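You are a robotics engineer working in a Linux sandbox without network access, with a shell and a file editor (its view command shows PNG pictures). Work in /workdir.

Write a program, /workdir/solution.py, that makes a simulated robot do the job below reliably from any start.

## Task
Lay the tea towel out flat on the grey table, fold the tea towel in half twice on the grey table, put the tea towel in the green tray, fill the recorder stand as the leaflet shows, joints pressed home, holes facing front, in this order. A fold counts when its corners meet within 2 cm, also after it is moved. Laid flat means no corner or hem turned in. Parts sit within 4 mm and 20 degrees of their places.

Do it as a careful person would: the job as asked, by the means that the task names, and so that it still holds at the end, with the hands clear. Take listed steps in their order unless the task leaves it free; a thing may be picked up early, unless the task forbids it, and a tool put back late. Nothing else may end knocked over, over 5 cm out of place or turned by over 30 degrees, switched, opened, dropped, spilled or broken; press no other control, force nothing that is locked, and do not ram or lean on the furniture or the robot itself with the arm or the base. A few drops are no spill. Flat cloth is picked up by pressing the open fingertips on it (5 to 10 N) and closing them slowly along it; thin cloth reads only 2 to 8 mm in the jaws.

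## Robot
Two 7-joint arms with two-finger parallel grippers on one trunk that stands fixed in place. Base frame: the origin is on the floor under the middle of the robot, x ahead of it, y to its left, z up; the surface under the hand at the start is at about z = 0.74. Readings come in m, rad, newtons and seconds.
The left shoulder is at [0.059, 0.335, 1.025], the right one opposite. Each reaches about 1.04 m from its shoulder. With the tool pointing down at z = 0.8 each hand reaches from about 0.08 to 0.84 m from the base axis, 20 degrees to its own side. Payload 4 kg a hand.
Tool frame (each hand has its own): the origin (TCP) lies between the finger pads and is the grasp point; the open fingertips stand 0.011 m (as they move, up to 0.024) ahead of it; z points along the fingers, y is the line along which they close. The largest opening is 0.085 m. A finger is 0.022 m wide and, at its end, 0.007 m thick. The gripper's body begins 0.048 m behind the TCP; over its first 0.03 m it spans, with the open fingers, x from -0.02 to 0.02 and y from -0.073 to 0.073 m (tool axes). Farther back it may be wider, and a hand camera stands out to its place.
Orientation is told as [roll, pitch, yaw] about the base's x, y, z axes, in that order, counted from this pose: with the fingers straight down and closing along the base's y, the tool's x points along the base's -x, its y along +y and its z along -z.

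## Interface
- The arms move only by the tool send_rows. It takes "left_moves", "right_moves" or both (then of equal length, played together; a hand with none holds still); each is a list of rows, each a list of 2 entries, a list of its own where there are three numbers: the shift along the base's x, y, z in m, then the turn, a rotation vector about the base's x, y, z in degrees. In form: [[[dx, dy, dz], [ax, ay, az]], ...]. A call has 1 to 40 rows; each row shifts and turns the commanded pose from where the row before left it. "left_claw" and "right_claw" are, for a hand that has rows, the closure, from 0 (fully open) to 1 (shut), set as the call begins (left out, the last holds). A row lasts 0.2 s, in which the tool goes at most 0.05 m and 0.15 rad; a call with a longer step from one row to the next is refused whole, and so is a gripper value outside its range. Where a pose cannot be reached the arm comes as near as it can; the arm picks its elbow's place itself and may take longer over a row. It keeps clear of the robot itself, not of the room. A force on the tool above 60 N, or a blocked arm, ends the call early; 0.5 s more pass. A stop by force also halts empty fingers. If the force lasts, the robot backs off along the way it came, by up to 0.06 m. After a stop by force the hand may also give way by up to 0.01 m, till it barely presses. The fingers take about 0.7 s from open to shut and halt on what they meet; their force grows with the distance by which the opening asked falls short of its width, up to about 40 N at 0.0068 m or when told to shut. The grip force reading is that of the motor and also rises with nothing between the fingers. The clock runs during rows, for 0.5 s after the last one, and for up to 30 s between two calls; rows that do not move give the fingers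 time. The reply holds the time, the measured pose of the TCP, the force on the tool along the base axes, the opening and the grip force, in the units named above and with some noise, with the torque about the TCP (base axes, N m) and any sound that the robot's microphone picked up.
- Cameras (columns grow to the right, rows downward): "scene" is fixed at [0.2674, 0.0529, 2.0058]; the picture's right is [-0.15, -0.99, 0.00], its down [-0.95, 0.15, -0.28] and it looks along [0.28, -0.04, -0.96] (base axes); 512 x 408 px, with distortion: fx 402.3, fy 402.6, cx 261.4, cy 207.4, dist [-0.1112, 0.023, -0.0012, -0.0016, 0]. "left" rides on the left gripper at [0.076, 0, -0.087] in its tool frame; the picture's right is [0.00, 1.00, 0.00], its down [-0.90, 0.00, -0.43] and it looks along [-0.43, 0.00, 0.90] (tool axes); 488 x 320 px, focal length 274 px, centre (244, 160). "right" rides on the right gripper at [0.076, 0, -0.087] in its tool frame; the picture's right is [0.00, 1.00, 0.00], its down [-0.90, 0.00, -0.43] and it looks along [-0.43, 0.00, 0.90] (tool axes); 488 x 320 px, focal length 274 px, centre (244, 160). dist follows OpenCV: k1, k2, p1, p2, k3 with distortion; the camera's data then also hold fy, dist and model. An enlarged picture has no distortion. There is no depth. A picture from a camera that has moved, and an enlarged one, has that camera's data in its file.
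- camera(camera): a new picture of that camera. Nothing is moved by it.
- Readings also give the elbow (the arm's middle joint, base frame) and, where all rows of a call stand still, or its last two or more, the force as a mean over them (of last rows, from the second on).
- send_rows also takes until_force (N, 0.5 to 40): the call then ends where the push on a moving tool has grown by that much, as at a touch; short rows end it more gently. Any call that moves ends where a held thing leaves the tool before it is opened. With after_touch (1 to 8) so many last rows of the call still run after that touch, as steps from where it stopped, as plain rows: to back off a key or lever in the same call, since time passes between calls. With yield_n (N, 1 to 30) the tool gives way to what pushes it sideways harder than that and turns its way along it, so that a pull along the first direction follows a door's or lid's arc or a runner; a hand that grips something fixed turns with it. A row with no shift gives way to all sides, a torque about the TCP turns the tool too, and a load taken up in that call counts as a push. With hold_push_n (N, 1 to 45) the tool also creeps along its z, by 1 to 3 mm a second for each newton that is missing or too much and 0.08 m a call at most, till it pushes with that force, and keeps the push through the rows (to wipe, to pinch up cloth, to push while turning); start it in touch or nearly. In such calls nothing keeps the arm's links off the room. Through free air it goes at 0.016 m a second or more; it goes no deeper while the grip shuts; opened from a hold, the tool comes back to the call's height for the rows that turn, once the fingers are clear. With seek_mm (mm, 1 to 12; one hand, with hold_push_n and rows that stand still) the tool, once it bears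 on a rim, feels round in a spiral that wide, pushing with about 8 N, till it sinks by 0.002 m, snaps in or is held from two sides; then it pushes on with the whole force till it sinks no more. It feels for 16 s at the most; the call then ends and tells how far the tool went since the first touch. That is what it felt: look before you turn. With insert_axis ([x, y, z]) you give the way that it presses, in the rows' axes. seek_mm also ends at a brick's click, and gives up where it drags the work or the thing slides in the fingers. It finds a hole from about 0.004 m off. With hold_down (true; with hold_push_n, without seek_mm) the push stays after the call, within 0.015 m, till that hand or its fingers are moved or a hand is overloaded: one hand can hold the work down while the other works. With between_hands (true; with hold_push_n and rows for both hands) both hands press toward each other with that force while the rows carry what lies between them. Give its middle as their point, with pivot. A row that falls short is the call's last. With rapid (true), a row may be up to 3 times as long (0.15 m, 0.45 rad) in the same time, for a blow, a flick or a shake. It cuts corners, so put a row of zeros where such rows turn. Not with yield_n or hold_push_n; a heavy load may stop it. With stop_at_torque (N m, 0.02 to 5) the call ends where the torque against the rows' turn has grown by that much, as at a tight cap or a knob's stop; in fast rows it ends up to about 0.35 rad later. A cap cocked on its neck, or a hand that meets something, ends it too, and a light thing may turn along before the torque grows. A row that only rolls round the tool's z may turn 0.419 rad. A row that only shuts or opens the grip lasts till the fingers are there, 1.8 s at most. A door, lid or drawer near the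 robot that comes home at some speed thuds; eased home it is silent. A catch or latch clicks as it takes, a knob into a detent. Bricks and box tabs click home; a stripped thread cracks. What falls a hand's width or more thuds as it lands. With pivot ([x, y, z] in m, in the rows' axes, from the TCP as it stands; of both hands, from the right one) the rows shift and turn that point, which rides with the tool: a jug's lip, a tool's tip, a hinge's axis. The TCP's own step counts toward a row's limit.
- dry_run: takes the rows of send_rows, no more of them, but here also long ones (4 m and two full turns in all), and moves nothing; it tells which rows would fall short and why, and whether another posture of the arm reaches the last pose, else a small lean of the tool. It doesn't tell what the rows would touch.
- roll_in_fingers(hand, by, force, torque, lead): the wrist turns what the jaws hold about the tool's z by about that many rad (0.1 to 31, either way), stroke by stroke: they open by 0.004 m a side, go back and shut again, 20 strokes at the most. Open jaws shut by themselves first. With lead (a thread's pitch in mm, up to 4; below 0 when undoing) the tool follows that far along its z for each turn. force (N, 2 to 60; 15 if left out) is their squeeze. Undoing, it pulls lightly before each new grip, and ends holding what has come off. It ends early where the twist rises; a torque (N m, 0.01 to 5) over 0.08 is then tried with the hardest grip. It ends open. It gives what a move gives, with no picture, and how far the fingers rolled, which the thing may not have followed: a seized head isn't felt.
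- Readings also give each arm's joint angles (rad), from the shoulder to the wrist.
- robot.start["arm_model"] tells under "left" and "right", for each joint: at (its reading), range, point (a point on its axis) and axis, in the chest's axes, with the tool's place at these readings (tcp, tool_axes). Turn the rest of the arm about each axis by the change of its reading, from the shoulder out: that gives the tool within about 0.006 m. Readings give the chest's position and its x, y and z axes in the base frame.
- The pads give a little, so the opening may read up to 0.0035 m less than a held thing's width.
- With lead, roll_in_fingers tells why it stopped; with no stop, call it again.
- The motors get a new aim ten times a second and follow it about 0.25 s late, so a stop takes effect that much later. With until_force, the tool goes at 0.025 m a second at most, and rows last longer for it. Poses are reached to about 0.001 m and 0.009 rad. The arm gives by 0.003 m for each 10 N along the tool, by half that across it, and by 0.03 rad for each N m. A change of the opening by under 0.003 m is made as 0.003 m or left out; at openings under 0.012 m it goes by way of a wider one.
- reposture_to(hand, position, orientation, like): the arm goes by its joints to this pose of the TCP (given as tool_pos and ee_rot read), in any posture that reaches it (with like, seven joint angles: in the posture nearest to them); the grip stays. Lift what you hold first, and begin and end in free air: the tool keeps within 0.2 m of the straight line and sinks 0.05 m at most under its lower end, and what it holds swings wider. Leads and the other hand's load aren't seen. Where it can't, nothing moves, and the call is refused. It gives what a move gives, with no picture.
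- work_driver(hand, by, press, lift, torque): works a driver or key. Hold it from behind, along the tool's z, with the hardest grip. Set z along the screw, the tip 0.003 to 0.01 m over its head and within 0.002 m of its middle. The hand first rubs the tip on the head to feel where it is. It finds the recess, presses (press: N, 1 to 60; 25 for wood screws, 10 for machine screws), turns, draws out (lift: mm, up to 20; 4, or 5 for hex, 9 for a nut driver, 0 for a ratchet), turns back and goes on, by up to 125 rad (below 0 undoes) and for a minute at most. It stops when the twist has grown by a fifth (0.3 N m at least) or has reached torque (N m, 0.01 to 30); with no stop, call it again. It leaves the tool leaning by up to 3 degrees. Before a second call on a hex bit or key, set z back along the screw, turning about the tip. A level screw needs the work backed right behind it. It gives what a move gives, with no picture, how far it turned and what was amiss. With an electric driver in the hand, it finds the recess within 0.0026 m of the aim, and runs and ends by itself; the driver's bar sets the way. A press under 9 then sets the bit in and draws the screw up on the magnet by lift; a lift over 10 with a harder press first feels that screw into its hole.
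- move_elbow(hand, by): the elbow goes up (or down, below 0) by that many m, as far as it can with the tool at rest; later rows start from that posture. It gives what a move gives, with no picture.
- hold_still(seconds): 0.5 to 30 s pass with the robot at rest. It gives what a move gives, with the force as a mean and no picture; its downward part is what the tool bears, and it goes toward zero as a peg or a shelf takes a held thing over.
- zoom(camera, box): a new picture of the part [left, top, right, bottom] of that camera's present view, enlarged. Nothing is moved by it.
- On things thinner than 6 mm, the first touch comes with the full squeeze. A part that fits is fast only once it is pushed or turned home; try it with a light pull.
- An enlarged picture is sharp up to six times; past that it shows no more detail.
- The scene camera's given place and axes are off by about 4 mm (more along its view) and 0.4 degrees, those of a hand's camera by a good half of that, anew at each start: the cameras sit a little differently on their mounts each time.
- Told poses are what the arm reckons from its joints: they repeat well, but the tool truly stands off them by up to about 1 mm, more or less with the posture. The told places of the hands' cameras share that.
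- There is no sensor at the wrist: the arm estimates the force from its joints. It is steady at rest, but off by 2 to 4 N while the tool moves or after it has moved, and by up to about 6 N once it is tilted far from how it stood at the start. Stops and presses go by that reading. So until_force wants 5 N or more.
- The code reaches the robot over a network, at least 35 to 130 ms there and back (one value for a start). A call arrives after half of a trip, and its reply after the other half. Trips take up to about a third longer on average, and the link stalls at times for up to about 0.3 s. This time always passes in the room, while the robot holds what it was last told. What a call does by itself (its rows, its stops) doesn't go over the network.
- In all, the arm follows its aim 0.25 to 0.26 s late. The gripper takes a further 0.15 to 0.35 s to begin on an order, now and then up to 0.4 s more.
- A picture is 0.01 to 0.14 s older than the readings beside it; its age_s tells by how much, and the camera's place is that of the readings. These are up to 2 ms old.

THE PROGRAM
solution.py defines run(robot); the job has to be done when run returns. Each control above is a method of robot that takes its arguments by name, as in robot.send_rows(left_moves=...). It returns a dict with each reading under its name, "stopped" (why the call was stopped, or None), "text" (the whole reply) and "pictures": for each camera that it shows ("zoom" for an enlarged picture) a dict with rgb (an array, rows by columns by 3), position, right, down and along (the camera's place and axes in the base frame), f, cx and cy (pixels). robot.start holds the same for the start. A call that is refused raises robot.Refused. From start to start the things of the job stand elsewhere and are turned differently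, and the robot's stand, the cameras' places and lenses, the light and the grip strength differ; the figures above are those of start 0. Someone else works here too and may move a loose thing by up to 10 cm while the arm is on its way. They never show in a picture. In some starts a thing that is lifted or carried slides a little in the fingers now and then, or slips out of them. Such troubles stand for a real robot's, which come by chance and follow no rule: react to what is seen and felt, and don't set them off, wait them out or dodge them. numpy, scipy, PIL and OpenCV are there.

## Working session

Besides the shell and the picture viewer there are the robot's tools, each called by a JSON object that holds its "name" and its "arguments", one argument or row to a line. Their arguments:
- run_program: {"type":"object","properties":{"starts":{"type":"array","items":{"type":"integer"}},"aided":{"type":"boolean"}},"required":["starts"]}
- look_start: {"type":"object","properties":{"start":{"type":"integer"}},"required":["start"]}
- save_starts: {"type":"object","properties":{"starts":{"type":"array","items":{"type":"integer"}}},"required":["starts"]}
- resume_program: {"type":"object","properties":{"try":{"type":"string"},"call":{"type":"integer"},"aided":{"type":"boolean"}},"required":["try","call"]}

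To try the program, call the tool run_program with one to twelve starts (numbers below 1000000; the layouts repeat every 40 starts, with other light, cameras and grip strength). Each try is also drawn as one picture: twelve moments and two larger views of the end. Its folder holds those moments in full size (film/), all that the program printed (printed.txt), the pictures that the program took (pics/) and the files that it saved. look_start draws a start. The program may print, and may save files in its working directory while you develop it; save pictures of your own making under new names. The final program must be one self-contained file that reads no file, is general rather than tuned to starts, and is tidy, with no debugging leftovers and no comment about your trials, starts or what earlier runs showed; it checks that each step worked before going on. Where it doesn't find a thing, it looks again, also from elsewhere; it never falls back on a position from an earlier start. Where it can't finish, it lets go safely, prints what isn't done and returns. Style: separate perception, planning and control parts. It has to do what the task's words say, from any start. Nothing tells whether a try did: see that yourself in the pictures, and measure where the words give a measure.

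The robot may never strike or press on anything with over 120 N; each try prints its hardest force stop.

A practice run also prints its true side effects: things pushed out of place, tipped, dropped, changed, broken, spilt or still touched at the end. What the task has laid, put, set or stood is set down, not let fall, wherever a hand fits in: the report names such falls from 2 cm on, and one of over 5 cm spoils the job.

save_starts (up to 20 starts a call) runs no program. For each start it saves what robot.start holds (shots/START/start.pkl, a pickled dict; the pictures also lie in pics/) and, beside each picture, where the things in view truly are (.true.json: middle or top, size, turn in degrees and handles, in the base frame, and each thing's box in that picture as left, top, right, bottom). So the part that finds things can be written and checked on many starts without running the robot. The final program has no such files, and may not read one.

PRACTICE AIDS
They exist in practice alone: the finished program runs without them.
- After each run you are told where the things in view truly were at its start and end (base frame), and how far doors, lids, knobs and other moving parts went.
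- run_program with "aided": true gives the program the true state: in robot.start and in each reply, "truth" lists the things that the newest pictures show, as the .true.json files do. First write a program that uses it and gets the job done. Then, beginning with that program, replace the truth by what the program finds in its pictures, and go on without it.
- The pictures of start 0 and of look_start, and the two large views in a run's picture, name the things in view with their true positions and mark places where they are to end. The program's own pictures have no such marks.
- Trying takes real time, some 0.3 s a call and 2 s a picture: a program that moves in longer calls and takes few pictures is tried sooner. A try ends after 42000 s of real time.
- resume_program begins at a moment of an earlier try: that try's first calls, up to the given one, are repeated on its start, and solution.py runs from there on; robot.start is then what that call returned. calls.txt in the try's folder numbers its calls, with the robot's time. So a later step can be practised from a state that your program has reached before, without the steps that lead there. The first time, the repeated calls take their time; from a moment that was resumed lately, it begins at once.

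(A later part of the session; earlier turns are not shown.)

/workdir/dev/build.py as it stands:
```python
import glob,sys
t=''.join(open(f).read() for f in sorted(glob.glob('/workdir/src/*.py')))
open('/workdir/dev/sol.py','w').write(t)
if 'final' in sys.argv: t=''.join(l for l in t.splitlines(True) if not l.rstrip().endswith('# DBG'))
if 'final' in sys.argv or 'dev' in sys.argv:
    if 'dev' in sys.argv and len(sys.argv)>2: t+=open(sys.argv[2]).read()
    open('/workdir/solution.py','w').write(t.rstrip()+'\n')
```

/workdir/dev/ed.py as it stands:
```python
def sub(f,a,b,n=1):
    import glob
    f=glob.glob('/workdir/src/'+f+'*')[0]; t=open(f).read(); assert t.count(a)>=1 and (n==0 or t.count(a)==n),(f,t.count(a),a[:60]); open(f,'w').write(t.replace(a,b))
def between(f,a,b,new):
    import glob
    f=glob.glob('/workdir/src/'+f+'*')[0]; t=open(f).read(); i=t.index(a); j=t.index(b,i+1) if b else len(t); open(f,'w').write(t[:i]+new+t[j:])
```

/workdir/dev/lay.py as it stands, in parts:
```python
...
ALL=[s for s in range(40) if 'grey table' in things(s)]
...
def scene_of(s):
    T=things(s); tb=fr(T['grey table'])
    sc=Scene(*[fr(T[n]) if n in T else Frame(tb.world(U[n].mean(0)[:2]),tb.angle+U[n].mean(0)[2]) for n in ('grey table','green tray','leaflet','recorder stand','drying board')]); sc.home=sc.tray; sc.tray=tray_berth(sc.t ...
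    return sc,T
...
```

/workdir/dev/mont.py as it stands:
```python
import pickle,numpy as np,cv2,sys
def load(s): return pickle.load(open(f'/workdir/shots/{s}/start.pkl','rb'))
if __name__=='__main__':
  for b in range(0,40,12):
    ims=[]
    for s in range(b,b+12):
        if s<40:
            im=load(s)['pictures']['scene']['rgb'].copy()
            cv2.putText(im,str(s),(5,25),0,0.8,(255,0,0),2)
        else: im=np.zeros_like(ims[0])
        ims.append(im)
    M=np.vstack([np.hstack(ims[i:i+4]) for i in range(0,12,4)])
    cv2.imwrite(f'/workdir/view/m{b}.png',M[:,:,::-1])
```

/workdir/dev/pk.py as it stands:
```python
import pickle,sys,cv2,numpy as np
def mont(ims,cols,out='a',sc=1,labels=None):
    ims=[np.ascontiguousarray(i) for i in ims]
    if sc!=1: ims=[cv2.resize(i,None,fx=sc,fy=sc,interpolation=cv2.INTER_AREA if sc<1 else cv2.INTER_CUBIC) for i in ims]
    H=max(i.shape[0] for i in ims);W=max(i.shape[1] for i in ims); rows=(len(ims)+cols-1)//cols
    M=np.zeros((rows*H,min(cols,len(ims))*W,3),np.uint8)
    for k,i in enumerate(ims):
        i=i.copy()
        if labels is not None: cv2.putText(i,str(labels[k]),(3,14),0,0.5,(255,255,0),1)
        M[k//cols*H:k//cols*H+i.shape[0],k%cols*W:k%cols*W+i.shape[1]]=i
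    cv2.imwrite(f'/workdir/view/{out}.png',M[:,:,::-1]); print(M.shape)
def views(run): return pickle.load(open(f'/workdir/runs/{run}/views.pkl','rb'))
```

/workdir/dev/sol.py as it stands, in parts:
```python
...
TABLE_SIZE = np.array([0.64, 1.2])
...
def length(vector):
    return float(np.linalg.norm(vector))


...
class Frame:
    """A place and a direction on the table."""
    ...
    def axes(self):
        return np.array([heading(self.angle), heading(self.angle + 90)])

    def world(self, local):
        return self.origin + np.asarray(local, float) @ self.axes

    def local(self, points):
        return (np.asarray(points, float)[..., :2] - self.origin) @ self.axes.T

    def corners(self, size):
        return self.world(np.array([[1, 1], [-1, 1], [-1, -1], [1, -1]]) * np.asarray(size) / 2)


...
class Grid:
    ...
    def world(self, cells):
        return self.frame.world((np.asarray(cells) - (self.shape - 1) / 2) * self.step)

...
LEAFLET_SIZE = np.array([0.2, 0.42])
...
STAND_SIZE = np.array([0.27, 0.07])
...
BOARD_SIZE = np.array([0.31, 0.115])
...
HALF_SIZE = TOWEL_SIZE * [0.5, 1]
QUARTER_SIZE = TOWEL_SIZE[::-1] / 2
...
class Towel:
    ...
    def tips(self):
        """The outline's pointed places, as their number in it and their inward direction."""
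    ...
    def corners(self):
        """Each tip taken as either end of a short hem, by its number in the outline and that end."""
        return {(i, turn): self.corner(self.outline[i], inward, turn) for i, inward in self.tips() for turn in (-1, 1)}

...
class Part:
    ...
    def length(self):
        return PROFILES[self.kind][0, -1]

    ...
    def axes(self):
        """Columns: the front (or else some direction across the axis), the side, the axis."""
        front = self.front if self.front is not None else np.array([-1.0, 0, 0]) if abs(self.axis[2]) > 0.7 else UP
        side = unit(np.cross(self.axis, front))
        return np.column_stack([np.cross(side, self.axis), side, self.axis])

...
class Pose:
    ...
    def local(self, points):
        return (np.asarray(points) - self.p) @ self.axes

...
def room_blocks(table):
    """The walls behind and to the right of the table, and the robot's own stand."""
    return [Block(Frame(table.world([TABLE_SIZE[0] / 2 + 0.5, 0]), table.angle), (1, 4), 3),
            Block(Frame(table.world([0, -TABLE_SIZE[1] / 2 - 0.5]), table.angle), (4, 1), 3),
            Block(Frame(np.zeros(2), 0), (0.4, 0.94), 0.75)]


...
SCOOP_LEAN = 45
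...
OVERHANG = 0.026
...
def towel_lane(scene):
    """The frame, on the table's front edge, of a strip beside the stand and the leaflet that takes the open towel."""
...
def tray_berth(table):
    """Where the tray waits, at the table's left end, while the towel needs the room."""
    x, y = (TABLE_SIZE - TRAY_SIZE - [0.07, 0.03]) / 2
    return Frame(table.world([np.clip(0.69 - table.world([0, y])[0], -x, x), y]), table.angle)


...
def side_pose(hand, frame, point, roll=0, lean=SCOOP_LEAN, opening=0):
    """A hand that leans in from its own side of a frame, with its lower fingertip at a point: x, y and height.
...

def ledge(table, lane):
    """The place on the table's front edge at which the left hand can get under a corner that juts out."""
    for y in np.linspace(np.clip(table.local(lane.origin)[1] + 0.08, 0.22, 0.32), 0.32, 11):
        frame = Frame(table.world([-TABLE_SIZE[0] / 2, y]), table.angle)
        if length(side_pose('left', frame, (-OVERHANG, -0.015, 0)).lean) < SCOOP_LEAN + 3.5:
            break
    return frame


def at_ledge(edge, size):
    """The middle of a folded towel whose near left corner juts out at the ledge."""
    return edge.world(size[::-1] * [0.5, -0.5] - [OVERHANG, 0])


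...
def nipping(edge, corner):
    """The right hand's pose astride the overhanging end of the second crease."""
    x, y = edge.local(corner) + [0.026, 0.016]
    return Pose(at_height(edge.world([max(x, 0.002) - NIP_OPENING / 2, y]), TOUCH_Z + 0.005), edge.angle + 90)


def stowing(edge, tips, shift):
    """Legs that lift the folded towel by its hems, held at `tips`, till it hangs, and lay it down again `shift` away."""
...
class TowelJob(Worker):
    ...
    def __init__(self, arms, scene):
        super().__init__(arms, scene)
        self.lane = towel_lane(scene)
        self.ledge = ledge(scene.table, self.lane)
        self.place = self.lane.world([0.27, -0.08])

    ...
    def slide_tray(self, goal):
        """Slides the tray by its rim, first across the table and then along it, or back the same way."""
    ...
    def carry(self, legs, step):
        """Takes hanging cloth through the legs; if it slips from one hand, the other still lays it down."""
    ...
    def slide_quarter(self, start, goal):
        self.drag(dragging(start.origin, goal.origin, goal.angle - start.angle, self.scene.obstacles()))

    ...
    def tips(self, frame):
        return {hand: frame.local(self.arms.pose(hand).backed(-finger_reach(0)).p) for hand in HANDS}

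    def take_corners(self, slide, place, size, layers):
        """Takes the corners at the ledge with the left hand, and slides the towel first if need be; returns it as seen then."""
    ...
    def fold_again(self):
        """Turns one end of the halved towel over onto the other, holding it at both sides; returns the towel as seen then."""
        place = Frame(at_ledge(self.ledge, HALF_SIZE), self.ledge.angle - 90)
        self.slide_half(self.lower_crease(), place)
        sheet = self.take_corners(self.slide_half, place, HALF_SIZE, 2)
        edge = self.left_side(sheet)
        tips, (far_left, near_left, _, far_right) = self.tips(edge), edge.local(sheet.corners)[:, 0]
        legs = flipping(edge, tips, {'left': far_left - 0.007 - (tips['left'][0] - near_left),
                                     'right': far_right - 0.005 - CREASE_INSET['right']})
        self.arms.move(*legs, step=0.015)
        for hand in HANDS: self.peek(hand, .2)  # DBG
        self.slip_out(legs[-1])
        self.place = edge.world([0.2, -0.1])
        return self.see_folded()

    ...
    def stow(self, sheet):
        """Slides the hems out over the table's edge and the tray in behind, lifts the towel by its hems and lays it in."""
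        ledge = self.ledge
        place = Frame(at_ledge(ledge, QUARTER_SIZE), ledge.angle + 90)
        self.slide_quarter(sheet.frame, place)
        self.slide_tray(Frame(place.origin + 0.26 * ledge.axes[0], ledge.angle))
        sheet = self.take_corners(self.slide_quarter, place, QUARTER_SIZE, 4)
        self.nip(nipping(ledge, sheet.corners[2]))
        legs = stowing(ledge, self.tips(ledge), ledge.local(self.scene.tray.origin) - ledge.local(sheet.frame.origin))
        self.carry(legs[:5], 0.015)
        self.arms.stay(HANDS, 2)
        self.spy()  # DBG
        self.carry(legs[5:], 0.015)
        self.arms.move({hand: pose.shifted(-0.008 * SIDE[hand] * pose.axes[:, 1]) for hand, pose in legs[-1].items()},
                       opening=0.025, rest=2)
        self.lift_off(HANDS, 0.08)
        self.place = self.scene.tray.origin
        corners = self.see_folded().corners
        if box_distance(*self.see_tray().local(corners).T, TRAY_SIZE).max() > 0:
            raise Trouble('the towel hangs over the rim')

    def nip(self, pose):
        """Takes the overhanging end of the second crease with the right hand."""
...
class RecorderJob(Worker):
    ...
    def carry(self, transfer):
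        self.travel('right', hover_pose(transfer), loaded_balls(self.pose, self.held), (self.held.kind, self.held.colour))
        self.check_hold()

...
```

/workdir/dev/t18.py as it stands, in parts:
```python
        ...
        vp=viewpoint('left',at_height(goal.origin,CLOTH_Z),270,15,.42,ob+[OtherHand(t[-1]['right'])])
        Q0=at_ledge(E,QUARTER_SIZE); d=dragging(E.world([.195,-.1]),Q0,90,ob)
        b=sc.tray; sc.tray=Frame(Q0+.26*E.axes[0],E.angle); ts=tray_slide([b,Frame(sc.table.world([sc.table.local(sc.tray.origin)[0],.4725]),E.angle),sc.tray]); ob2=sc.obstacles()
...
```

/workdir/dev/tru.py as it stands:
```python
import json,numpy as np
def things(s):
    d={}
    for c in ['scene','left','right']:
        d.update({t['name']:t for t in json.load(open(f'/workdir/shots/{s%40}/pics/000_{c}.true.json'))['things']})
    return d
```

```bash
cd /workdir/dev && cat lay.py && python - <<'E'
from lay import *
for s in ALL:
    sc,T=scene_of(s); L=towel_lane(sc); E=ledge(sc.table,L); t=sc.table
    ff=[round(t.local(f.corners(z))[:,1].max(),2) for f,z in ((sc.stand,STAND_SIZE),(sc.leaflet,LEAFLET_SIZE),(sc.board,BOARD_SIZE))]
    print(s,'tab',t.origin.round(2),t.angle,'lane',L.origin.round(2),round(t.local(L.origin)[1],2),'ledge',E.origin.round(2),round(t.local(E.origin)[1],2),'free',ff,'standx',t.local(sc.stand.origin)[0].round(2),'berth',t.local(sc.tray.origin).round(2))
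E
```

```text
import sys; sys.path.insert(0,'/workdir/dev')
from sol import *
from tru import things
fr=lambda t:Frame(np.array(t.get('centre',t.get('top'))[:2]),t['yaw']+90)
ALL=[s for s in range(40) if 'grey table' in things(s)]
def usual(n): return np.array([np.r_[fr(T['grey table']).local(fr(T[n]).origin),fr(T[n]).angle-fr(T['grey table']).angle] for T in map(things,ALL) if n in T])
U={n:usual(n) for n in ('leaflet','green tray')}
def scene_of(s):
    T=things(s); tb=fr(T['grey table'])
    sc=Scene(*[fr(T[n]) if n in T else Frame(tb.world(U[n].mean(0)[:2]),tb.angle+U[n].mean(0)[2]) for n in ('grey table','green tray','leaflet','recorder stand','drying board')]); sc.home=sc.tray; sc.tray=tray_berth(sc.table)
    return sc,T
if __name__=='__main__':
    for n,u in U.items(): print(n,u.min(0).round(2),u.max(0).round(2))
0 tab [0.7  0.02] -4.0 lane [0.39 0.13] 0.09 ledge [0.4  0.26] 0.22 free [np.float64(-0.1), np.float64(-0.11), np.float64(-0.22)] standx -0.14 berth [-0.04  0.47]
1 tab [ 0.72 -0.02] 2.0 lane [0.4  0.06] 0.09 ledge [0.4  0.19] 0.22 free [np.float64(-0.2), np.float64(-0.11), np.float64(-0.3)] standx -0.11 berth [-0.02  0.47]
2 tab [ 0.64 -0.04] -3.0 lane [0.32 0.09] 0.12 ledge [0.33 0.22] 0.24 free [np.float64(-0.17), np.float64(-0.11), np.float64(-0.34)] standx -0.15 berth [0.03 0.47]
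3 tab [0.6 0. ] -5.0 lane [0.3  0.15] 0.12 ledge [0.3  0.25] 0.22 free [np.float64(-0.1), np.float64(-0.15), np.float64(-0.3)] standx -0.14 berth [0.04 0.47]
4 tab [0.62 0.09] 1.0 lane [0.3  0.22] 0.14 ledge [0.29 0.3 ] 0.22 free [np.float64(-0.15), np.float64(-0.09), np.float64(-0.34)] standx -0.09 berth [0.08 0.47]
5 tab [ 0.74 -0.06] 0.0 lane [0.42 0.05] 0.11 ledge [0.42 0.16] 0.22 free [np.float64(-0.07), np.float64(-0.1), np.float64(-0.31)] standx -0.11 berth [-0.05  0.47]
6 tab [0.57 0.1 ] 5.0 lane [0.25 0.17] 0.1 ledge [0.23 0.36] 0.29 free [np.float64(-0.15), np.float64(-0.12), np.float64(-0.36)] standx -0.16 berth [0.14 0.47]
7 tab [ 0.71 -0.07] -4.0 lane [0.4  0.09] 0.13 ledge [0.4  0.17] 0.22 free [np.float64(-0.08), np.float64(-0.14), np.float64(-0.27)] standx -0.05 berth [-0.05  0.47]
8 tab [0.7  0.04] -6.0 lane [0.39 0.16] 0.09 ledge [0.4  0.29] 0.22 free [np.float64(-0.11), np.float64(-0.11), np.float64(-0.35)] standx -0.11 berth [-0.06  0.47]
9 tab [0.59 0.04] -4.0 lane [0.28 0.16] 0.1 ledge [0.29 0.29] 0.22 free [np.float64(-0.12), np.float64(-0.14), np.float64(-0.37)] standx -0.1 berth [0.06 0.47]
10 tab [ 0.69 -0.04] 3.0 lane [0.36 0.06] 0.12 ledge [0.35 0.21] 0.27 free [np.float64(-0.15), np.float64(-0.11), np.float64(-0.32)] standx -0.06 berth [0.03 0.47]
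11 tab [0.64 0.08] 1.0 lane [0.32 0.22] 0.14 ledge [0.32 0.3 ] 0.22 free [np.float64(-0.05), np.float64(-0.11), np.float64(-0.31)] standx -0.09 berth [0.06 0.47]
12 tab [0.65 0.03] 3.0 lane [0.33 0.13] 0.12 ledge [0.32 0.27] 0.26 free [np.float64(-0.13), np.float64(-0.11), np.float64(-0.33)] standx -0.09 berth [0.06 0.47]
13 tab [ 0.58 -0.05] -5.0 lane [0.27 0.12] 0.15 ledge [0.29 0.27] 0.29 free [np.float64(-0.07), np.float64(-0.11), np.float64(-0.3)] standx -0.11 berth [0.07 0.47]
14 tab [0.7 0. ] 2.0 lane [0.38 0.08] 0.09 ledge [0.37 0.21] 0.22 free [np.float64(-0.11), np.float64(-0.11), np.float64(-0.31)] standx -0.06 berth [0.01 0.47]
15 tab [0.62 0.03] -7.0 lane [0.32 0.21] 0.15 ledge [0.33 0.29] 0.23 free [np.float64(-0.12), np.float64(-0.08), np.float64(-0.3)] standx -0.14 berth [0.01 0.47]
17 tab [ 0.75 -0.03] -7.0 lane [0.44 0.1 ] 0.09 ledge [0.46 0.23] 0.22 free [np.float64(-0.14), np.float64(-0.11), np.float64(-0.3)] standx -0.09 berth [-0.12  0.47]
18 tab [ 0.65 -0.07] -3.0 lane [0.33 0.06] 0.12 ledge [0.34 0.19] 0.25 free [np.float64(-0.21), np.float64(-0.11), np.float64(-0.33)] standx -0.05 berth [0.02 0.47]
19 tab [ 0.63 -0.11] -6.0 lane [0.33 0.05] 0.13 ledge [0.34 0.15] 0.23 free [np.float64(-0.09), np.float64(-0.11), np.float64(-0.37)] standx -0.14 berth [0.01 0.47]
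20 tab [ 0.58 -0.02] 0.0 lane [0.26 0.19] 0.21 ledge [0.26 0.3 ] 0.32 free [np.float64(-0.09), np.float64(-0.02), np.float64(-0.35)] standx -0.05 berth [0.11 0.47]
21 tab [ 0.64 -0.01] -4.0 lane [0.33 0.11] 0.1 ledge [0.34 0.23] 0.22 free [np.float64(-0.12), np.float64(-0.14), np.float64(-0.32)] standx -0.12 berth [0.02 0.47]
22 tab [0.58 0.05] -1.0 lane [0.26 0.23] 0.17 ledge [0.26 0.32] 0.26 free [np.float64(-0.05), np.float64(-0.05), np.float64(-0.3)] standx -0.11 berth [0.11 0.47]
23 tab [0.71 0.04] -4.0 lane [0.4  0.18] 0.11 ledge [0.41 0.28] 0.22 free [np.float64(-0.07), np.float64(-0.09), np.float64(-0.31)] standx -0.16 berth [-0.06  0.47]
24 tab [0.63 0.  ] 4.0 lane [0.3 0.1] 0.13 ledge [0.29 0.3 ] 0.32 free [np.float64(-0.09), np.float64(-0.11), np.float64(-0.34)] standx -0.11 berth [0.09 0.47]
25 tab [0.57 0.11] 6.0 lane [0.23 0.25] 0.17 ledge [0.22 0.36] 0.28 free [np.float64(-0.05), np.float64(-0.15), np.float64(-0.31)] standx -0.05 berth [0.14 0.47]
26 tab [ 0.65 -0.03] -3.0 lane [0.34 0.19] 0.2 ledge [0.34 0.27] 0.28 free [np.float64(-0.12), np.float64(-0.02), np.float64(-0.34)] standx -0.07 berth [0.02 0.47]
28 tab [0.68 0.06] 4.0 lane [0.35 0.15] 0.1 ledge [0.34 0.26] 0.22 free [np.float64(-0.14), np.float64(-0.09), np.float64(-0.29)] standx -0.16 berth [0.05 0.47]
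29 tab [0.63 0.05] -3.0 lane [0.32 0.19] 0.12 ledge [0.32 0.28] 0.22 free [np.float64(-0.09), np.float64(-0.11), np.float64(-0.22)] standx -0.04 berth [0.03 0.47]
30 tab [0.76 0.06] -4.0 lane [0.45 0.17] 0.09 ledge [0.46 0.3 ] 0.22 free [np.float64(-0.13), np.float64(-0.11), np.float64(-0.3)] standx -0.16 berth [-0.1   0.47]
31 tab [ 0.63 -0.08] -1.0 lane [0.31 0.08] 0.16 ledge [0.31 0.24] 0.32 free [np.float64(-0.18), np.float64(-0.07), np.float64(-0.32)] standx -0.13 berth [0.06 0.47]
32 tab [ 0.73 -0.05] -5.0 lane [0.42 0.08] 0.11 ledge [0.43 0.19] 0.22 free [np.float64(-0.08), np.float64(-0.15), np.float64(-0.27)] standx -0.04 berth [-0.08  0.47]
33 tab [0.59 0.13] 3.0 lane [0.26 0.23] 0.12 ledge [0.26 0.34] 0.22 free [np.float64(-0.1), np.float64(-0.11), np.float64(-0.31)] standx -0.14 berth [0.12 0.47]
34 tab [0.69 0.04] 2.0 lane [0.36 0.11] 0.09 ledge [0.36 0.24] 0.22 free [np.float64(-0.15), np.float64(-0.11), np.float64(-0.25)] standx -0.06 berth [0.02 0.47]
35 tab [ 0.72 -0.12] -4.0 lane [0.41 0.02] 0.13 ledge [0.41 0.12] 0.22 free [np.float64(-0.09), np.float64(-0.15), np.float64(-0.24)] standx -0.13 berth [-0.06  0.47]
36 tab [0.59 0.04] 3.0 lane [0.27 0.16] 0.14 ledge [0.26 0.34] 0.31 free [np.float64(-0.08), np.float64(-0.11), np.float64(-0.35)] standx -0.13 berth [0.12 0.47]
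37 tab [0.75 0.06] -3.0 lane [0.44 0.19] 0.1 ledge [0.44 0.3 ] 0.22 free [np.float64(-0.08), np.float64(-0.11), np.float64(-0.31)] standx -0.14 berth [-0.09  0.47]
38 tab [0.68 0.06] 4.0 lane [0.35 0.12] 0.09 ledge [0.34 0.25] 0.22 free [np.float64(-0.16), np.float64(-0.11), np.float64(-0.32)] standx -0.11 berth [0.05 0.47]
39 tab [0.66 0.06] 3.0 lane [0.34 0.13] 0.09 ledge [0.33 0.26] 0.22 free [np.float64(-0.1), np.float64(-0.11), np.float64(-0.33)] standx -0.1 berth [0.05 0.47]
```

```bash
cd /workdir && cat dev/ed.py dev/v.py dev/ts.py && python - <<'E'
import sys; sys.path.insert(0,'dev')
from ed import *
sub('60',"np.linspace(np.clip(table.local(lane.origin)[1] + 0.08, 0.22, 0.32), 0.32, 11)","np.linspace(table.local(lane.origin)[1] + 0.08, 0.32, 16)")
sub('60',"np.clip(0.69 - table","np.clip(0.73 - table")
sub('50',"(0.4, 0.94), 0.75","(0.35, 0.94), 0.75")
E
python dev/build.py && cd dev && python t18.py
```

```text
def sub(f,a,b,n=1):
    import glob
    f=glob.glob('/workdir/src/'+f+'*')[0]; t=open(f).read(); assert t.count(a)>=1 and (n==0 or t.count(a)==n),(f,t.count(a),a[:60]); open(f,'w').write(t.replace(a,b))
def between(f,a,b,new):
    import glob
    f=glob.glob('/workdir/src/'+f+'*')[0]; t=open(f).read(); i=t.index(a); j=t.index(b,i+1) if b else len(t); open(f,'w').write(t[:i]+new+t[j:])
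import sys; sys.path.insert(0,'/workdir/dev')
from pk import *
V=views(sys.argv[1]); sel=eval(sys.argv[2]) if len(sys.argv)>2 else V
mont([v['rgb'][:320] if v['hand']!='scene' else cv2.resize(v['rgb'],None,fx=320/v['rgb'].shape[0],fy=320/v['rgb'].shape[0],interpolation=cv2.INTER_AREA) for v in [dict(v,rgb=cv2.resize(v['rgb'],(488,320),interpolation=cv2.INTER_AREA)) if v['hand']!='scene' else v for v in sel]],int(sys.argv[3]) if len(sys.argv)>3 else 4,sc=float(sys.argv[4]) if len(sys.argv)>4 else .8,labels=[v['call'] for v in sel])
"""summary of towel runs: ts.py PREFIX"""
import sys,glob,re
for d in sorted(sum((glob.glob(f'/workdir/runs/{p}*') for p in sys.argv[1:]),[])):
    print('==',d.split('/')[-1]); n='';g=[];line=''
    L=open(d+'/log.txt').read().splitlines()
    f=lambda s:re.sub(r'(?<!\d)0\.','.',re.sub(r'np.float64\((.*?)\)',r'\1',s)).replace(', ',',')
    for i,l in enumerate(L):
        s=l.strip()
        if s.startswith('#'):
            n=s.split()[0]; G=[round(1000*float(x),1) for x in re.findall(r' g(-?[.\d]+)',s)]
            if max(G)<14 and max(G)>.6 and (not g or len(G)!=len(g[-1]) or max(abs(a-b) for a,b in zip(G,g[-1]))>.6): g.append(G)
        elif s.startswith('SEE'):
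            a=re.findall(r'[.\d]+',s); t=L[i+1] if L[i+1:] and L[i+1].startswith('TRUE') else ''
            print(' ',n,('gaps '+f(str(g))[1:-1]+' ') if g else '','A',round(float(a[0])/.1139,2),*([[round(1000*float(x)) for x in a[1:]]] if float(a[5])<.04 else []),f(t).replace('TRUE ','').replace('03 12 01 23 02 13 ','')); g=[]
        elif s.startswith(('HEM','TROUBLE','NOTE','Trouble','SHORT')) or 'Error' in s or 'Trouble:' in s: print('   ',f(s)[:200])
    print('  end',n,g)
 0 e0.39 y0.17 1l|j4:17 t38 a174 h 60|j7:33 t37 a  4 h-10|j4:21 t35 a250 h-12|j6:27 t16 a180 h -9
 1 e0.40 y0.17 1l|j4:13 t51 a174 h 60|j7:34 t37 a 56 h 59|j4:16 t47 a246 h-12|j6:27 t13 a272 h -8
 2 e0.32 y0.24 1l|j4: 8 t29 a174 h 15|j4:34 t39 a161 h120|j4: 9 t25 a189 h-12|j7:26 t11 a276 h -8
 3 e0.30 y0.22 1l|j4: 8 t23 a174 h 22|j4:34 t40 a101 h 52|j4: 8 t13 a182 h-12|j7:19 t12 a276 h -8
 4 e0.30 y0.22 1l|j4: 8 t28 a169 h 42|j7:32 t37 a131 h 98|j4: 8 t18 a163 h-12|j7:23 t19 a257 h -9
 5 e0.42 y0.19 1l|j4:18 t49 a174 h 37|j7:33 t36 a 95 h 27|j4:21 t46 a250 h-12|j6:26 t14 a275 h -9
 6 e0.25 y0.29 1r|j4: 7 t46 a168 h  7|j7:28 t38 a190 h 45|j4: 7 t40 a134 h-12|j7:11 t26 a269 h-10
 7 e0.40 y0.21 1l|j4:17 t43 a174 h 23|j7:36 t37 a 79 h 40|j4:21 t40 a250 h-12|j6:28 t13 a276 h -8
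 8 e0.39 y0.17 1l|j4:20 t35 a174 h 60|j7:31 t36 a 92 h 30|j4:24 t32 a250 h-12|j7:27 t20 a253 h-10
 9 e0.28 y0.21 1l|j4: 8 t28 a172 h 31|j4:37 t40 a154 h 67|j4: 7 t18 a163 h-12|j7:17 t13 a276 h -8
10 e0.36 y0.27 1l|j4: 8 t38 a174 h  5|j7:32 t38 a162 h116|j4:10 t33 a198 h-12|j6:28 t15 a275 h -9
11 e0.32 y0.22 1l|j4: 8 t24 a176 h 27|j7:29 t36 a106 h 31|j4: 9 t14 a182 h-12|j7:23 t21 a271 h-10
12 e0.33 y0.26 1l|j4: 8 t22 a174 h 18|j7:30 t37 a164 h 94|j4: 8 t14 a182 h-12|j7:28 t19 a273 h-10
13 e0.27 y0.29 1l|j4: 8 t28 a169 h 22|j4:35 t41 a176 h 72|j4: 7 t18 a163 h-12|j7:16 t12 a276 h -8
14 e0.38 y0.17 1l|j4: 8 t54 a174 h 60|j4:36 t37 a 75 h 22|j4:11 t46 a218 h-12|j6:29 t12 a263 h -8
15 e0.32 y0.23 1l|j4:13 t21 a174 h 19|j7:36 t38 a131 h 78|j4:15 t16 a208 h-12|j7:17 t17 a237 h -8
17 e0.44 y0.17 1l|j4:28 t43 a174 h 60|j7:29 t36 a 47 h 38|j4:32 t41 a250 h-12|j6:31 t18 a244 h-10
18 e0.33 y0.25 1l|j4: 8 t38 a174 h 13|j4:32 t40 a149 h128|j4:10 t32 a198 h-12|j7:28 t10 a276 h -8
19 e0.33 y0.23 1l|j4: 8 t47 a174 h 18|j4:25 t41 a168 h 51|j4:10 t40 a208 h-12|j7:27 t 8 a265 h -8
20 e0.26 y0.32 1l|j4: 7 t37 a145 h 28|j7:37 t39 a193 h 59|j4: 7 t30 a134 h-12|j7:18 t16 a276 h -8
21 e0.33 y0.19 1l|j4: 8 t34 a174 h 42|j4:31 t39 a101 h 44|j4: 9 t29 a198 h-12|j7:26 t10 a275 h -8
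22 e0.26 y0.26 1r|j4: 7 t37 a158 h 34|j7:36 t38 a135 h 51|j4: 7 t29 a134 h-12|j7:16 t17 a249 h -8
23 e0.40 y0.19 1l|j4:21 t34 a174 h 37|j7:26 t35 a118 h 21|j4:26 t32 a250 h-12|j7:18 t26 a243 h-11
24 e0.30 y0.32 1l|j4: 7 t30 a149 h 44|j7:31 t39 a179 h 70|j4: 8 t21 a153 h-12|j7:26 t20 a273 h-10
25 e0.23 y0.29 1r|j4: 7 t49 a169 h -3|j7:27 t36 a176 h 38|j4: 7 t45 a134 h-12|j7:11 t27 a266 h-11
26 e0.34 y0.28 1l|j4:11 t24 a174 h  2|j7:33 t37 a190 h132|j4:14 t20 a208 h-12|j7:24 t19 a275 h -9
28 e0.35 y0.20 1l|j4: 8 t28 a174 h 32|j7:30 t36 a103 h 61|j4: 9 t25 a189 h-12|j6:28 t19 a248 h-10
29 e0.32 y0.20 1l|j4: 8 t21 a174 h 31|j7:36 t38 a 26 h 30|j4:10 t16 a189 h-12|j7:22 t15 a193 h -8
30 e0.45 y0.17 1l|j4:29 t39 a174 h 60|j7:19 t33 a 41 h 36|j4:33 t37 a250 h-12|j7: 3 t39 a225 h-12
31 e0.31 y0.32 1l|j4: 8 t21 a162 h  9|j4:36 t40 a210 h109|j4: 8 t14 a172 h-12|j7:25 t14 a276 h -8
32 e0.42 y0.19 1l|j4:22 t44 a174 h 41|j7:33 t37 a 59 h 44|j4:26 t41 a250 h-12|j6:25 t16 a240 h -9
33 e0.26 y0.21 1r|j4: 8 t38 a158 h 31|j7:31 t37 a112 h 46|j4: 8 t30 a134 h-12|j7:19 t22 a273 h-10
34 e0.36 y0.17 1l|j4: 8 t46 a174 h 60|j7:35 t37 a 16 h 19|j4:10 t38 a208 h-12|j6:27 t14 a230 h -8
35 e0.41 y0.21 1l|j4:19 t49 a174 h 29|j4:31 t38 a 59 h 45|j4:22 t46 a250 h-12|j6:33 t10 a255 h -8
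36 e0.27 y0.31 1r|j4: 7 t38 a159 h 31|j7:30 t38 a199 h 67|j4: 8 t30 a134 h-12|j7:19 t22 a273 h-10
37 the tray is out of reach ['<module>18', 'stowing1443', 'pitched1423'] Frame(origin=array([0.69552934, 0.40140481]), angle=np.float64(0.6842105263157894)) Frame(origin=array([0.76827818, 0.17495319]), angle=-3.0)
38 e0.35 y0.22 1l|j4: 8 t28 a174 h 22|j7:29 t37 a108 h 88|j4: 9 t24 a189 h-12|j7:30 t20 a272 h-10
39 e0.34 y0.22 1l|j4: 8 t22 a175 h 24|j7:31 t37 a123 h 62|j4: 8 t19 a189 h-12|j6:28 t19 a274 h -9
[0.0483, 0.0035, 0.0035, 0.014, 0.014, 0.0048] [0.0284, 0.0761, 0.1192, 0.0911, 0.0463, 0.0137, 0.0456, 0.1347, 0.1848, 0.2398, 0.2394, 0.1895, 0.1597, 0.0554, 0.022]
```

```bash
cd /workdir && for s in 13 5 17; do echo == $s; grep -E "HEM|TRUE|TROUBLE|NOTE" runs/073_start$s/log.txt | cut -c1-170; done
```

```text
== 13
TRUE open 0.28 top 0.804 03 12 01 23 02 13 [153, 165, 133, 156, 275, 129]
HEM 1 None x 0.39 32 [(-88, np.float64(0.79), 0.75), (106, np.float64(0.48), 0.34)] None False off [60, 1]
TRUE open 0.36 top 0.797 03 12 01 23 02 13 [224, 115, 154, 181, 267, 171]
HEM 1 None x 0.39 4 [(237, np.float64(0.76), 0.65), (100, np.float64(0.61), 0.67)] None True off [66, 0]
TRUE open 0.42 top 0.796 03 12 01 23 02 13 [279, 141, 154, 179, 272, 242]
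HEM 1 straightened x 0.38 8 [(242, np.float64(0.69), 0.39), (125, np.float64(0.67), 0.58)] 270 True off [54, 6]
TROUBLE the towel cannot be carried there
NOTE ['the towel does not lie folded in the tray (the towel cannot be carried there)']
== 5
TRUE open 0.3 top 0.8 03 12 01 23 02 13 [124, 144, 112, 170, 247, 106]
HEM 1 None x 0.37 45 [(-61, np.float64(0.69), 0.43), (94, np.float64(0.52), 0.32)] None False off [84, 5]
TRUE open 0.35 top 0.787 03 12 01 23 02 13 [194, 29, 165, 166, 169, 191]
HEM 1 None x 0.33 -10 [(231, np.float64(0.57), -0.07), (154, np.float64(0.2), 0.26)] 135 True off [65, 0]
TRUE open 0.37 top 0.785 03 12 01 23 02 13 [200, 96, 179, 183, 199, 253]
HEM 1 straightened x 0.31 21 [(-40, np.float64(0.34), -0.01), (70, np.float64(0.55), 0.42)] 135 True off [70, 1]
TROUBLE carrying a hand did not get where it was sent
TROUBLE a hand did not get where it was sent
NOTE ['the towel does not lie folded in the tray (a hand did not get where it was sent)']
== 17
TRUE open 0.26 top 0.801 03 12 01 23 02 13 [190, 180, 84, 224, 238, 119]
HEM 1 None x 0.34 54 [(-58, np.float64(0.52), 0.45), (134, np.float64(0.5), 0.37)] None True off [20, 7]
TRUE open 0.4 top 0.79 03 12 01 23 02 13 [364, 165, 120, 258, 270, 257]
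HEM 1 straightened x 0.31 26 [(-87, np.float64(0.49), 0.23), (145, np.float64(0.4), 0.21)] 135 True off [50, 5]
TROUBLE carrying a hand did not get where it was sent
TROUBLE stopped in row 1 (right hand): the arm was blocked (hand on the other arm); the commanded pose is now the measured one
NOTE ['the towel does not lie folded in the tray (stopped in row 1 (right hand): the arm was blocked (hand on the other arm); the commanded pose is now the measured one)'
```

```bash
cd /workdir && python - <<'E'
import sys; sys.path.insert(0,'dev')
from ed import *
between('60','def ledge(','def at_ledge','''def ledge(table, from_y):
    """The first place, going left along the table's front edge, at which the left hand can get under a corner that juts out."""
    for y in np.linspace(from_y, 0.32, 16):
        frame = Frame(table.world([-TABLE_SIZE[0] / 2, y]), table.angle)
        if length(side_pose('left', frame, (-OVERHANG, -0.015, 0)).lean) < SCOOP_LEAN + 3.5:
            break
    return frame


''')
sub('80',"        self.ledge = ledge(scene.table, self.lane)\n","        self.lane_y = scene.table.local(self.lane.origin)[1]\n        self.ledge = None\n")
sub('80','''        place = Frame(at_ledge(self.ledge, HALF_SIZE)''','''        self.ledge = ledge(self.scene.table, max(self.lane_y + 0.08, 0.22))
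        place = Frame(at_ledge(self.ledge, HALF_SIZE)''')
sub('80',"        ledge = self.ledge\n","        edge = self.ledge = ledge(self.scene.table, self.lane_y + 0.035)\n")
between('80',"        place = Frame(at_ledge(ledge, QUARTER","        self.carry(legs[:5]",'''        place = Frame(at_ledge(edge, QUARTER_SIZE), edge.angle + 90)
        self.slide_quarter(sheet.frame, place)
        self.slide_tray(Frame(place.origin + 0.26 * edge.axes[0], edge.angle))
        sheet = self.take_corners(self.slide_quarter, place, QUARTER_SIZE, 4)
        self.nip(nipping(edge, sheet.corners[2]))
        legs = stowing(edge, self.tips(edge), edge.local(self.scene.tray.origin) - edge.local(sheet.frame.origin))
''')
E
python dev/build.py && cd dev && sed -i 's/        Q0=at_ledge(E,QUARTER_SIZE); d=dragging(E.world(\[.195,-.1\]),Q0,90,ob)/        E1=E; E=ledge(sc.table,ly+.035); Q0=at_ledge(E,QUARTER_SIZE); d=dragging(E1.world([.195,-.1]),Q0,90,ob); vp2=viewpoint("left",at_height(Q0,CLOTH_Z),270,15,.42,ob); li2,shut2=scooping(E,.022)/; s/E=ledge(sc.table,L)/ly=sc.table.local(L.origin)[1]; E=ledge(sc.table,max(ly+.08,.22))/; s/(.left.,ob,\[vp,side_pose(.left.,E,/("left",ob,[vp,side_pose("left",E1,/; s/ob2,\[vp,\(.*\)shut\[0\],\*\[l\[.left.\] for l in so/ob2,[vp2,\1shut2[0],*[l["left"] for l in so/' t18.py && python t18.py | cut -c1-14,58-
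```

```text
 0 e0.39 y0.12|j4:19 t36 a250 h-12|j6:30 t12 a174 h -8
 1 e0.40 y0.12|j4:16 t51 a246 h-12|j6:31 t10 a245 h -8
 2 e0.32 y0.24|j4: 9 t15 a189 h-12|j7:26 t12 a276 h -8
 3 e0.30 y0.22|j4: 7 t20 a182 h-12|j7:19 t11 a276 h -8
 4 e0.30 y0.21|j4: 7 t26 a163 h-12|j7:23 t19 a251 h -9
 5 e0.42 y0.15|j4:21 t48 a250 h-12|j6:30 t 9 a261 h -8
 6 e0.25 y0.30|j4: 7 t51 a134 h-12|j7:11 t27 a266 h-11
 7 e0.40 y0.17|j4:19 t42 a250 h-12|j6:33 t10 a276 h -8
 8 e0.39 y0.12|j4:21 t32 a250 h-12|j6:27 t14 a227 h -8
 9 e0.28 y0.21|j4: 7 t26 a163 h-12|j7:17 t13 a276 h -8
10 e0.36 y0.28|j4:10 t22 a198 h-12|j6:27 t17 a274 h -9
11 e0.32 y0.18|j4: 7 t19 a182 h-12|j7:27 t17 a254 h -9
12 e0.33 y0.26|j4: 8 t19 a182 h-12|j7:26 t21 a273 h-10
13 e0.27 y0.29|j4: 7 t26 a163 h-12|j7:16 t12 a276 h -8
14 e0.38 y0.12|j4:11 t56 a227 h-12|j6:33 t 8 a245 h -8
15 e0.32 y0.18|j4:12 t15 a198 h-12|j7:19 t12 a235 h -8
17 e0.44 y0.12|j4:30 t41 a250 h-12|j6:26 t14 a219 h -8
18 e0.33 y0.24|j4: 9 t24 a198 h-12|j7:29 t10 a276 h -8
19 e0.33 y0.23|j4:10 t32 a208 h-12|j7:28 t 7 a265 h -8
20 e0.26 y0.32|j4: 7 t40 a134 h-12|j7:18 t16 a276 h -8
21 e0.33 y0.18|j4: 9 t21 a198 h-12|j7:26 t10 a276 h -8
22 e0.26 y0.26|j4: 7 t38 a134 h-12|j7:16 t17 a256 h -8
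23 e0.40 y0.15|j4:23 t31 a250 h-12|j6:29 t17 a219 h -9
24 e0.30 y0.32|j4: 7 t30 a153 h-12|j7:26 t20 a273 h-10
25 e0.23 y0.29|j4: 7 t56 a134 h-12|j7:12 t27 a266 h-11
26 e0.34 y0.24|j4:11 t17 a198 h-12|j7:26 t13 a254 h -8
28 e0.35 y0.20|j4: 9 t16 a189 h-12|j6:28 t19 a249 h-10
29 e0.32 y0.17|j4: 8 t16 a189 h-12|j7:24 t13 a197 h -8
30 e0.45 y0.12|j4:31 t36 a250 h-12|j7:24 t25 a208 h-11
31 e0.31 y0.32|j4: 7 t18 a172 h-12|j7:25 t14 a276 h -8
32 e0.42 y0.14|j4:25 t42 a250 h-12|j6:30 t11 a223 h -8
33 e0.26 y0.22|j4: 7 t39 a134 h-12|j7:19 t22 a271 h-10
34 e0.36 y0.16|j4:10 t31 a208 h-12|j6:28 t14 a231 h -8
35 e0.41 y0.16|j4:22 t48 a250 h-12|j4:35 t 7 a241 h -8
36 e0.27 y0.31|j4: 7 t40 a134 h-12|j7:19 t22 a271 h-10
37 e0.44 y0.14|j4:29 t34 a250 h-12|j7:20 t27 a266 h-11
38 e0.35 y0.21|j4: 9 t15 a189 h-12|j6:31 t18 a273 h-10
39 e0.34 y0.23|j4: 9 t17 a189 h-12|j7:27 t20 a273 h-10
[0.0483, 0.003.0761, 0.1192, 0.0911, 0.0463, 0.0137, 0.0456, 0.1347, 0.1848, 0.2398, 0.2394, 0.1895, 0.1597, 0.0554, 0.022]
```

```bash
cd /workdir && cat dev/hv.py; python - <<'E'
import sys; sys.path.insert(0,'/workdir/dev')
from pk import *
for r in ('073_start13','073_start5','073_start17','073_start22','073_start30','073_start9'):
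    print(r,[(i,v['call'],v['hand'][0]) for i,v in enumerate(views(r))][9:26])
E
```

```text
"""top views of the towel with true corners: hv.py cols scale RUN:calls ..."""
import sys,re; sys.path.insert(0,'/workdir/dev')
from pk import *
from sol import *
ims=[];labs=[]
for a in sys.argv[3:]:
    run,sel=a.split(':',1); V=views(run); L=open(f'/workdir/runs/{run}/log.txt').read().splitlines(); calls=[]
    for l in L:
        if l.strip().startswith('#'): n=int(l.split()[0][1:])
        if l.startswith('SEE'): calls.append(n+1)
    for c in np.array(calls)[eval(f'np.s_[{sel}]')].reshape(-1):
        v=next(v for v in V if v['call']==c); P=Picture(v,v['mount'],v['grey']); T=v['truth'].get('tea towel')
        if T: C=np.array(T['own_corners']); mid=(C[:,:2].min(0)+C[:,:2].max(0))/4+np.array(T['centre'][:2])/2
        else: C=[]; mid=P.on_plane(np.array(P.rgb.shape[1::-1])/2,.74)[:2]+[.04,0]
        G=Grid(Frame(mid,180),(.44,.4),.001); im=np.ascontiguousarray(P.sample(P.rgb,at_height(G.points,.745))[0].astype(np.uint8))
        for i,q in enumerate(C):
            r,k=G.cells(P.on_plane(P.pixels(q),.745)).astype(int); cv2.circle(im,(k,r),3,(255,0,0),-1); cv2.putText(im,f'{i}:{1000*q[2]-740:.0f}',(k+5,r-3),0,.45,(0,0,255),1)
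        ims.append(im); labs.append(run.split('start')[1]+'#'+str(c))
mont(ims,int(sys.argv[1]),sc=float(sys.argv[2]),labels=labs)
073_start13 [(9, 36, 'l'), (10, 38, 'l'), (11, 40, 'l'), (12, 47, 'l'), (13, 49, 'l'), (14, 58, 'l'), (15, 60, 'l'), (16, 76, 'l'), (17, 87, 'l')]
073_start5 [(9, 36, 'l'), (10, 38, 'l'), (11, 40, 'l'), (12, 49, 'l'), (13, 51, 'l'), (14, 60, 'l'), (15, 62, 'l'), (16, 64, 'l'), (17, 86, 'l'), (18, 94, 'l')]
073_start17 [(9, 35, 'l'), (10, 37, 'l'), (11, 39, 'l'), (12, 48, 'l'), (13, 50, 'l'), (14, 64, 's'), (15, 73, 'l'), (16, 81, 'l')]
073_start22 [(9, 35, 'l'), (10, 37, 'l'), (11, 39, 'l'), (12, 48, 'l'), (13, 50, 'l'), (14, 64, 's'), (15, 76, 'l'), (16, 78, 'l'), (17, 80, 'l'), (18, 89, 'l'), (19, 91, 'l'), (20, 101, 'l'), (21, 102, 'r'), (22, 112, 'l'), (23, 114, 'l'), (24, 124, 'l'), (25, 145, 'l')]
073_start30 [(9, 34, 'l'), (10, 36, 'l'), (11, 38, 'l'), (12, 47, 'l'), (13, 49, 'l'), (14, 63, 's'), (15, 75, 'l'), (16, 77, 'l'), (17, 79, 'l'), (18, 91, 'l'), (19, 93, 'l'), (20, 95, 'l'), (21, 104, 'l'), (22, 106, 'l'), (23, 120, 's'), (24, 132, 'l'), (25, 134, 'l')]
073_start9 [(9, 35, 'l'), (10, 37, 'l'), (11, 39, 'l'), (12, 48, 'l'), (13, 50, 'l'), (14, 64, 's'), (15, 76, 'l'), (16, 78, 'l'), (17, 87, 'l'), (18, 89, 'l'), (19, 101, 'l'), (20, 111, 'l'), (21, 112, 'r'), (22, 122, 'l'), (23, 124, 'l'), (24, 134, 'l'), (25, 155, 'l')]
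```

```bash
cd /workdir; python dev/hv.py 4 1 073_start13:: 073_start5:: 073_start17::
```

```text
(880, 1600, 3)
```

View /workdir/view/a.png

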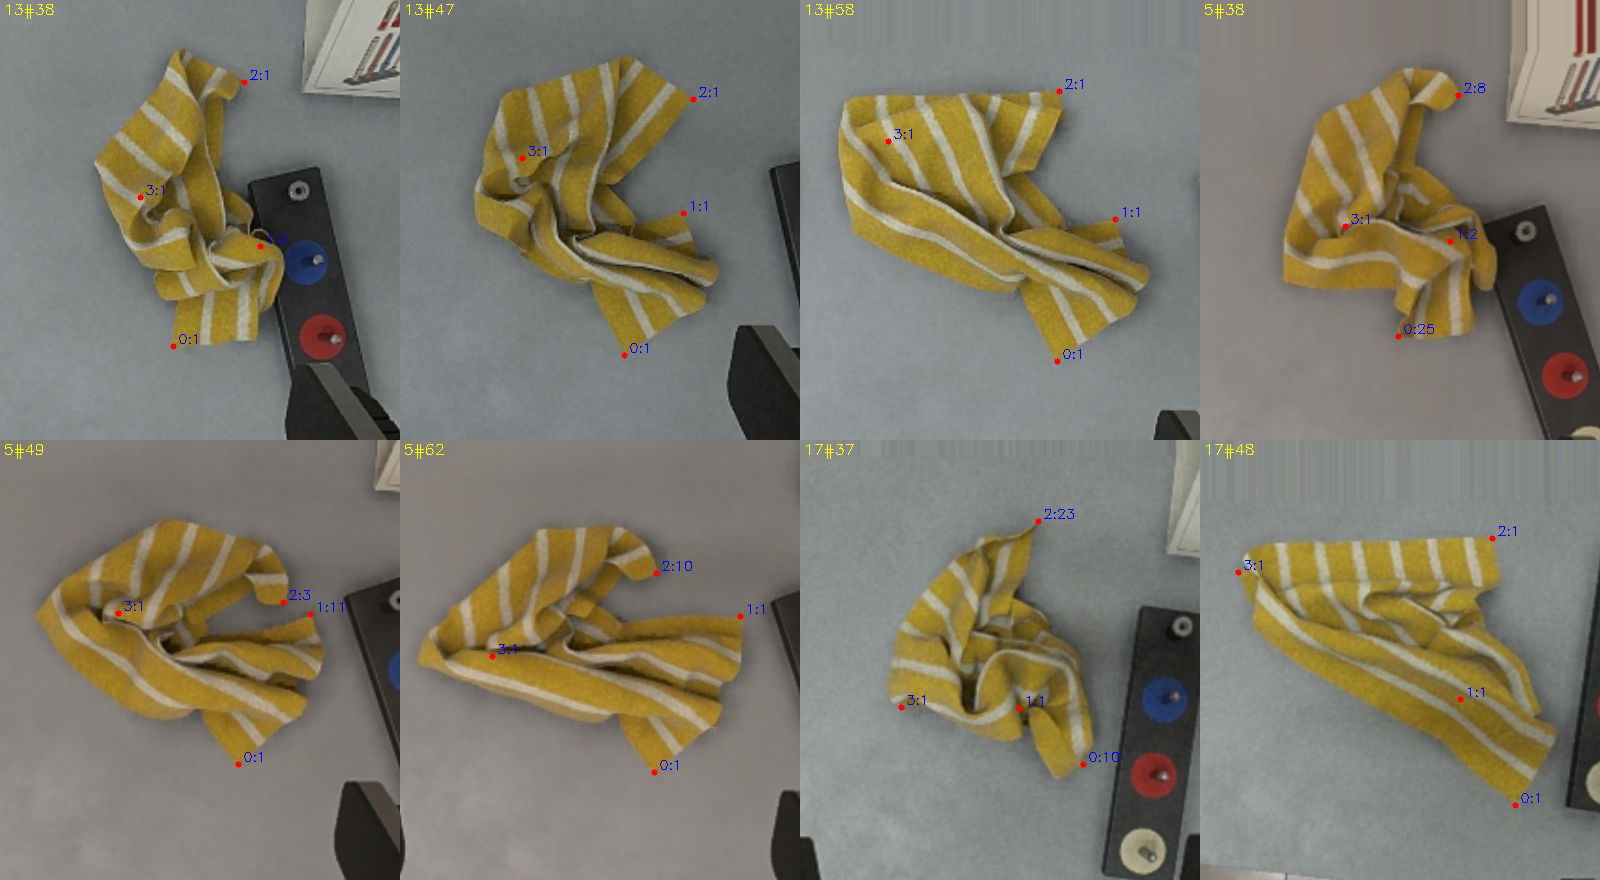

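```bash
cd /workdir && cat dev/heaps.py dev/pk.py; cd dev && python heaps.py
```

```text
import sys; sys.path.insert(0,'/workdir/dev')
from mont import load; from tru import things; from cam import *
ims=[]
for s in range(40):
    S=load(s); t=things(s).get('tea towel'); C=np.array(t['own_corners']); cen=np.array(t['centre'])
    best=None
    for c in ('left','right'):
        p=S['pictures'][c]; uv=proj(p,C); m=min(uv[:,0].min(),488-uv[:,0].max(),uv[:,1].min(),230-uv[:,1].max())
        if best is None or m>best[0]: best=(m,p)
    if best[0]<0: continue
    p=best[1]; im=topview(p,p['rgb'],cen,0.17,0.001,0.75).copy()
    for k,c in enumerate(C):
        q=np.array(p['position']); c2=q+(c-q)*(0.75-q[2])/(c[2]-q[2])
        u,v=int(170-(c2[1]-cen[1])*1000),int(170-(c2[0]-cen[0])*1000)
        cv2.circle(im,(u,v),3,(255,0,0),-1); cv2.putText(im,f'{k}:{int((c[2]-.74)*1000)}',(u+4,v),0,0.45,(0,0,255),1)
    cv2.putText(im,str(s),(4,20),0,0.7,(255,0,0),2); ims.append(im)
print(len(ims)); ims=ims[:15]
while len(ims)%5: ims.append(ims[0]*0)
cv2.imwrite('/workdir/view/a.png',np.vstack([np.hstack(ims[i:i+5]) for i in range(0,len(ims),5)])[:,:,::-1])
import pickle,sys,cv2,numpy as np
def mont(ims,cols,out='a',sc=1,labels=None):
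    ims=[np.ascontiguousarray(i) for i in ims]
    if sc!=1: ims=[cv2.resize(i,None,fx=sc,fy=sc,interpolation=cv2.INTER_AREA if sc<1 else cv2.INTER_CUBIC) for i in ims]
    H=max(i.shape[0] for i in ims);W=max(i.shape[1] for i in ims); rows=(len(ims)+cols-1)//cols
    M=np.zeros((rows*H,min(cols,len(ims))*W,3),np.uint8)
    for k,i in enumerate(ims):
        i=i.copy()
        if labels is not None: cv2.putText(i,str(labels[k]),(3,14),0,0.5,(255,255,0),1)
        M[k//cols*H:k//cols*H+i.shape[0],k%cols*W:k%cols*W+i.shape[1]]=i
    cv2.imwrite(f'/workdir/view/{out}.png',M[:,:,::-1]); print(M.shape)
def views(run): return pickle.load(open(f'/workdir/runs/{run}/views.pkl','rb'))
5
```

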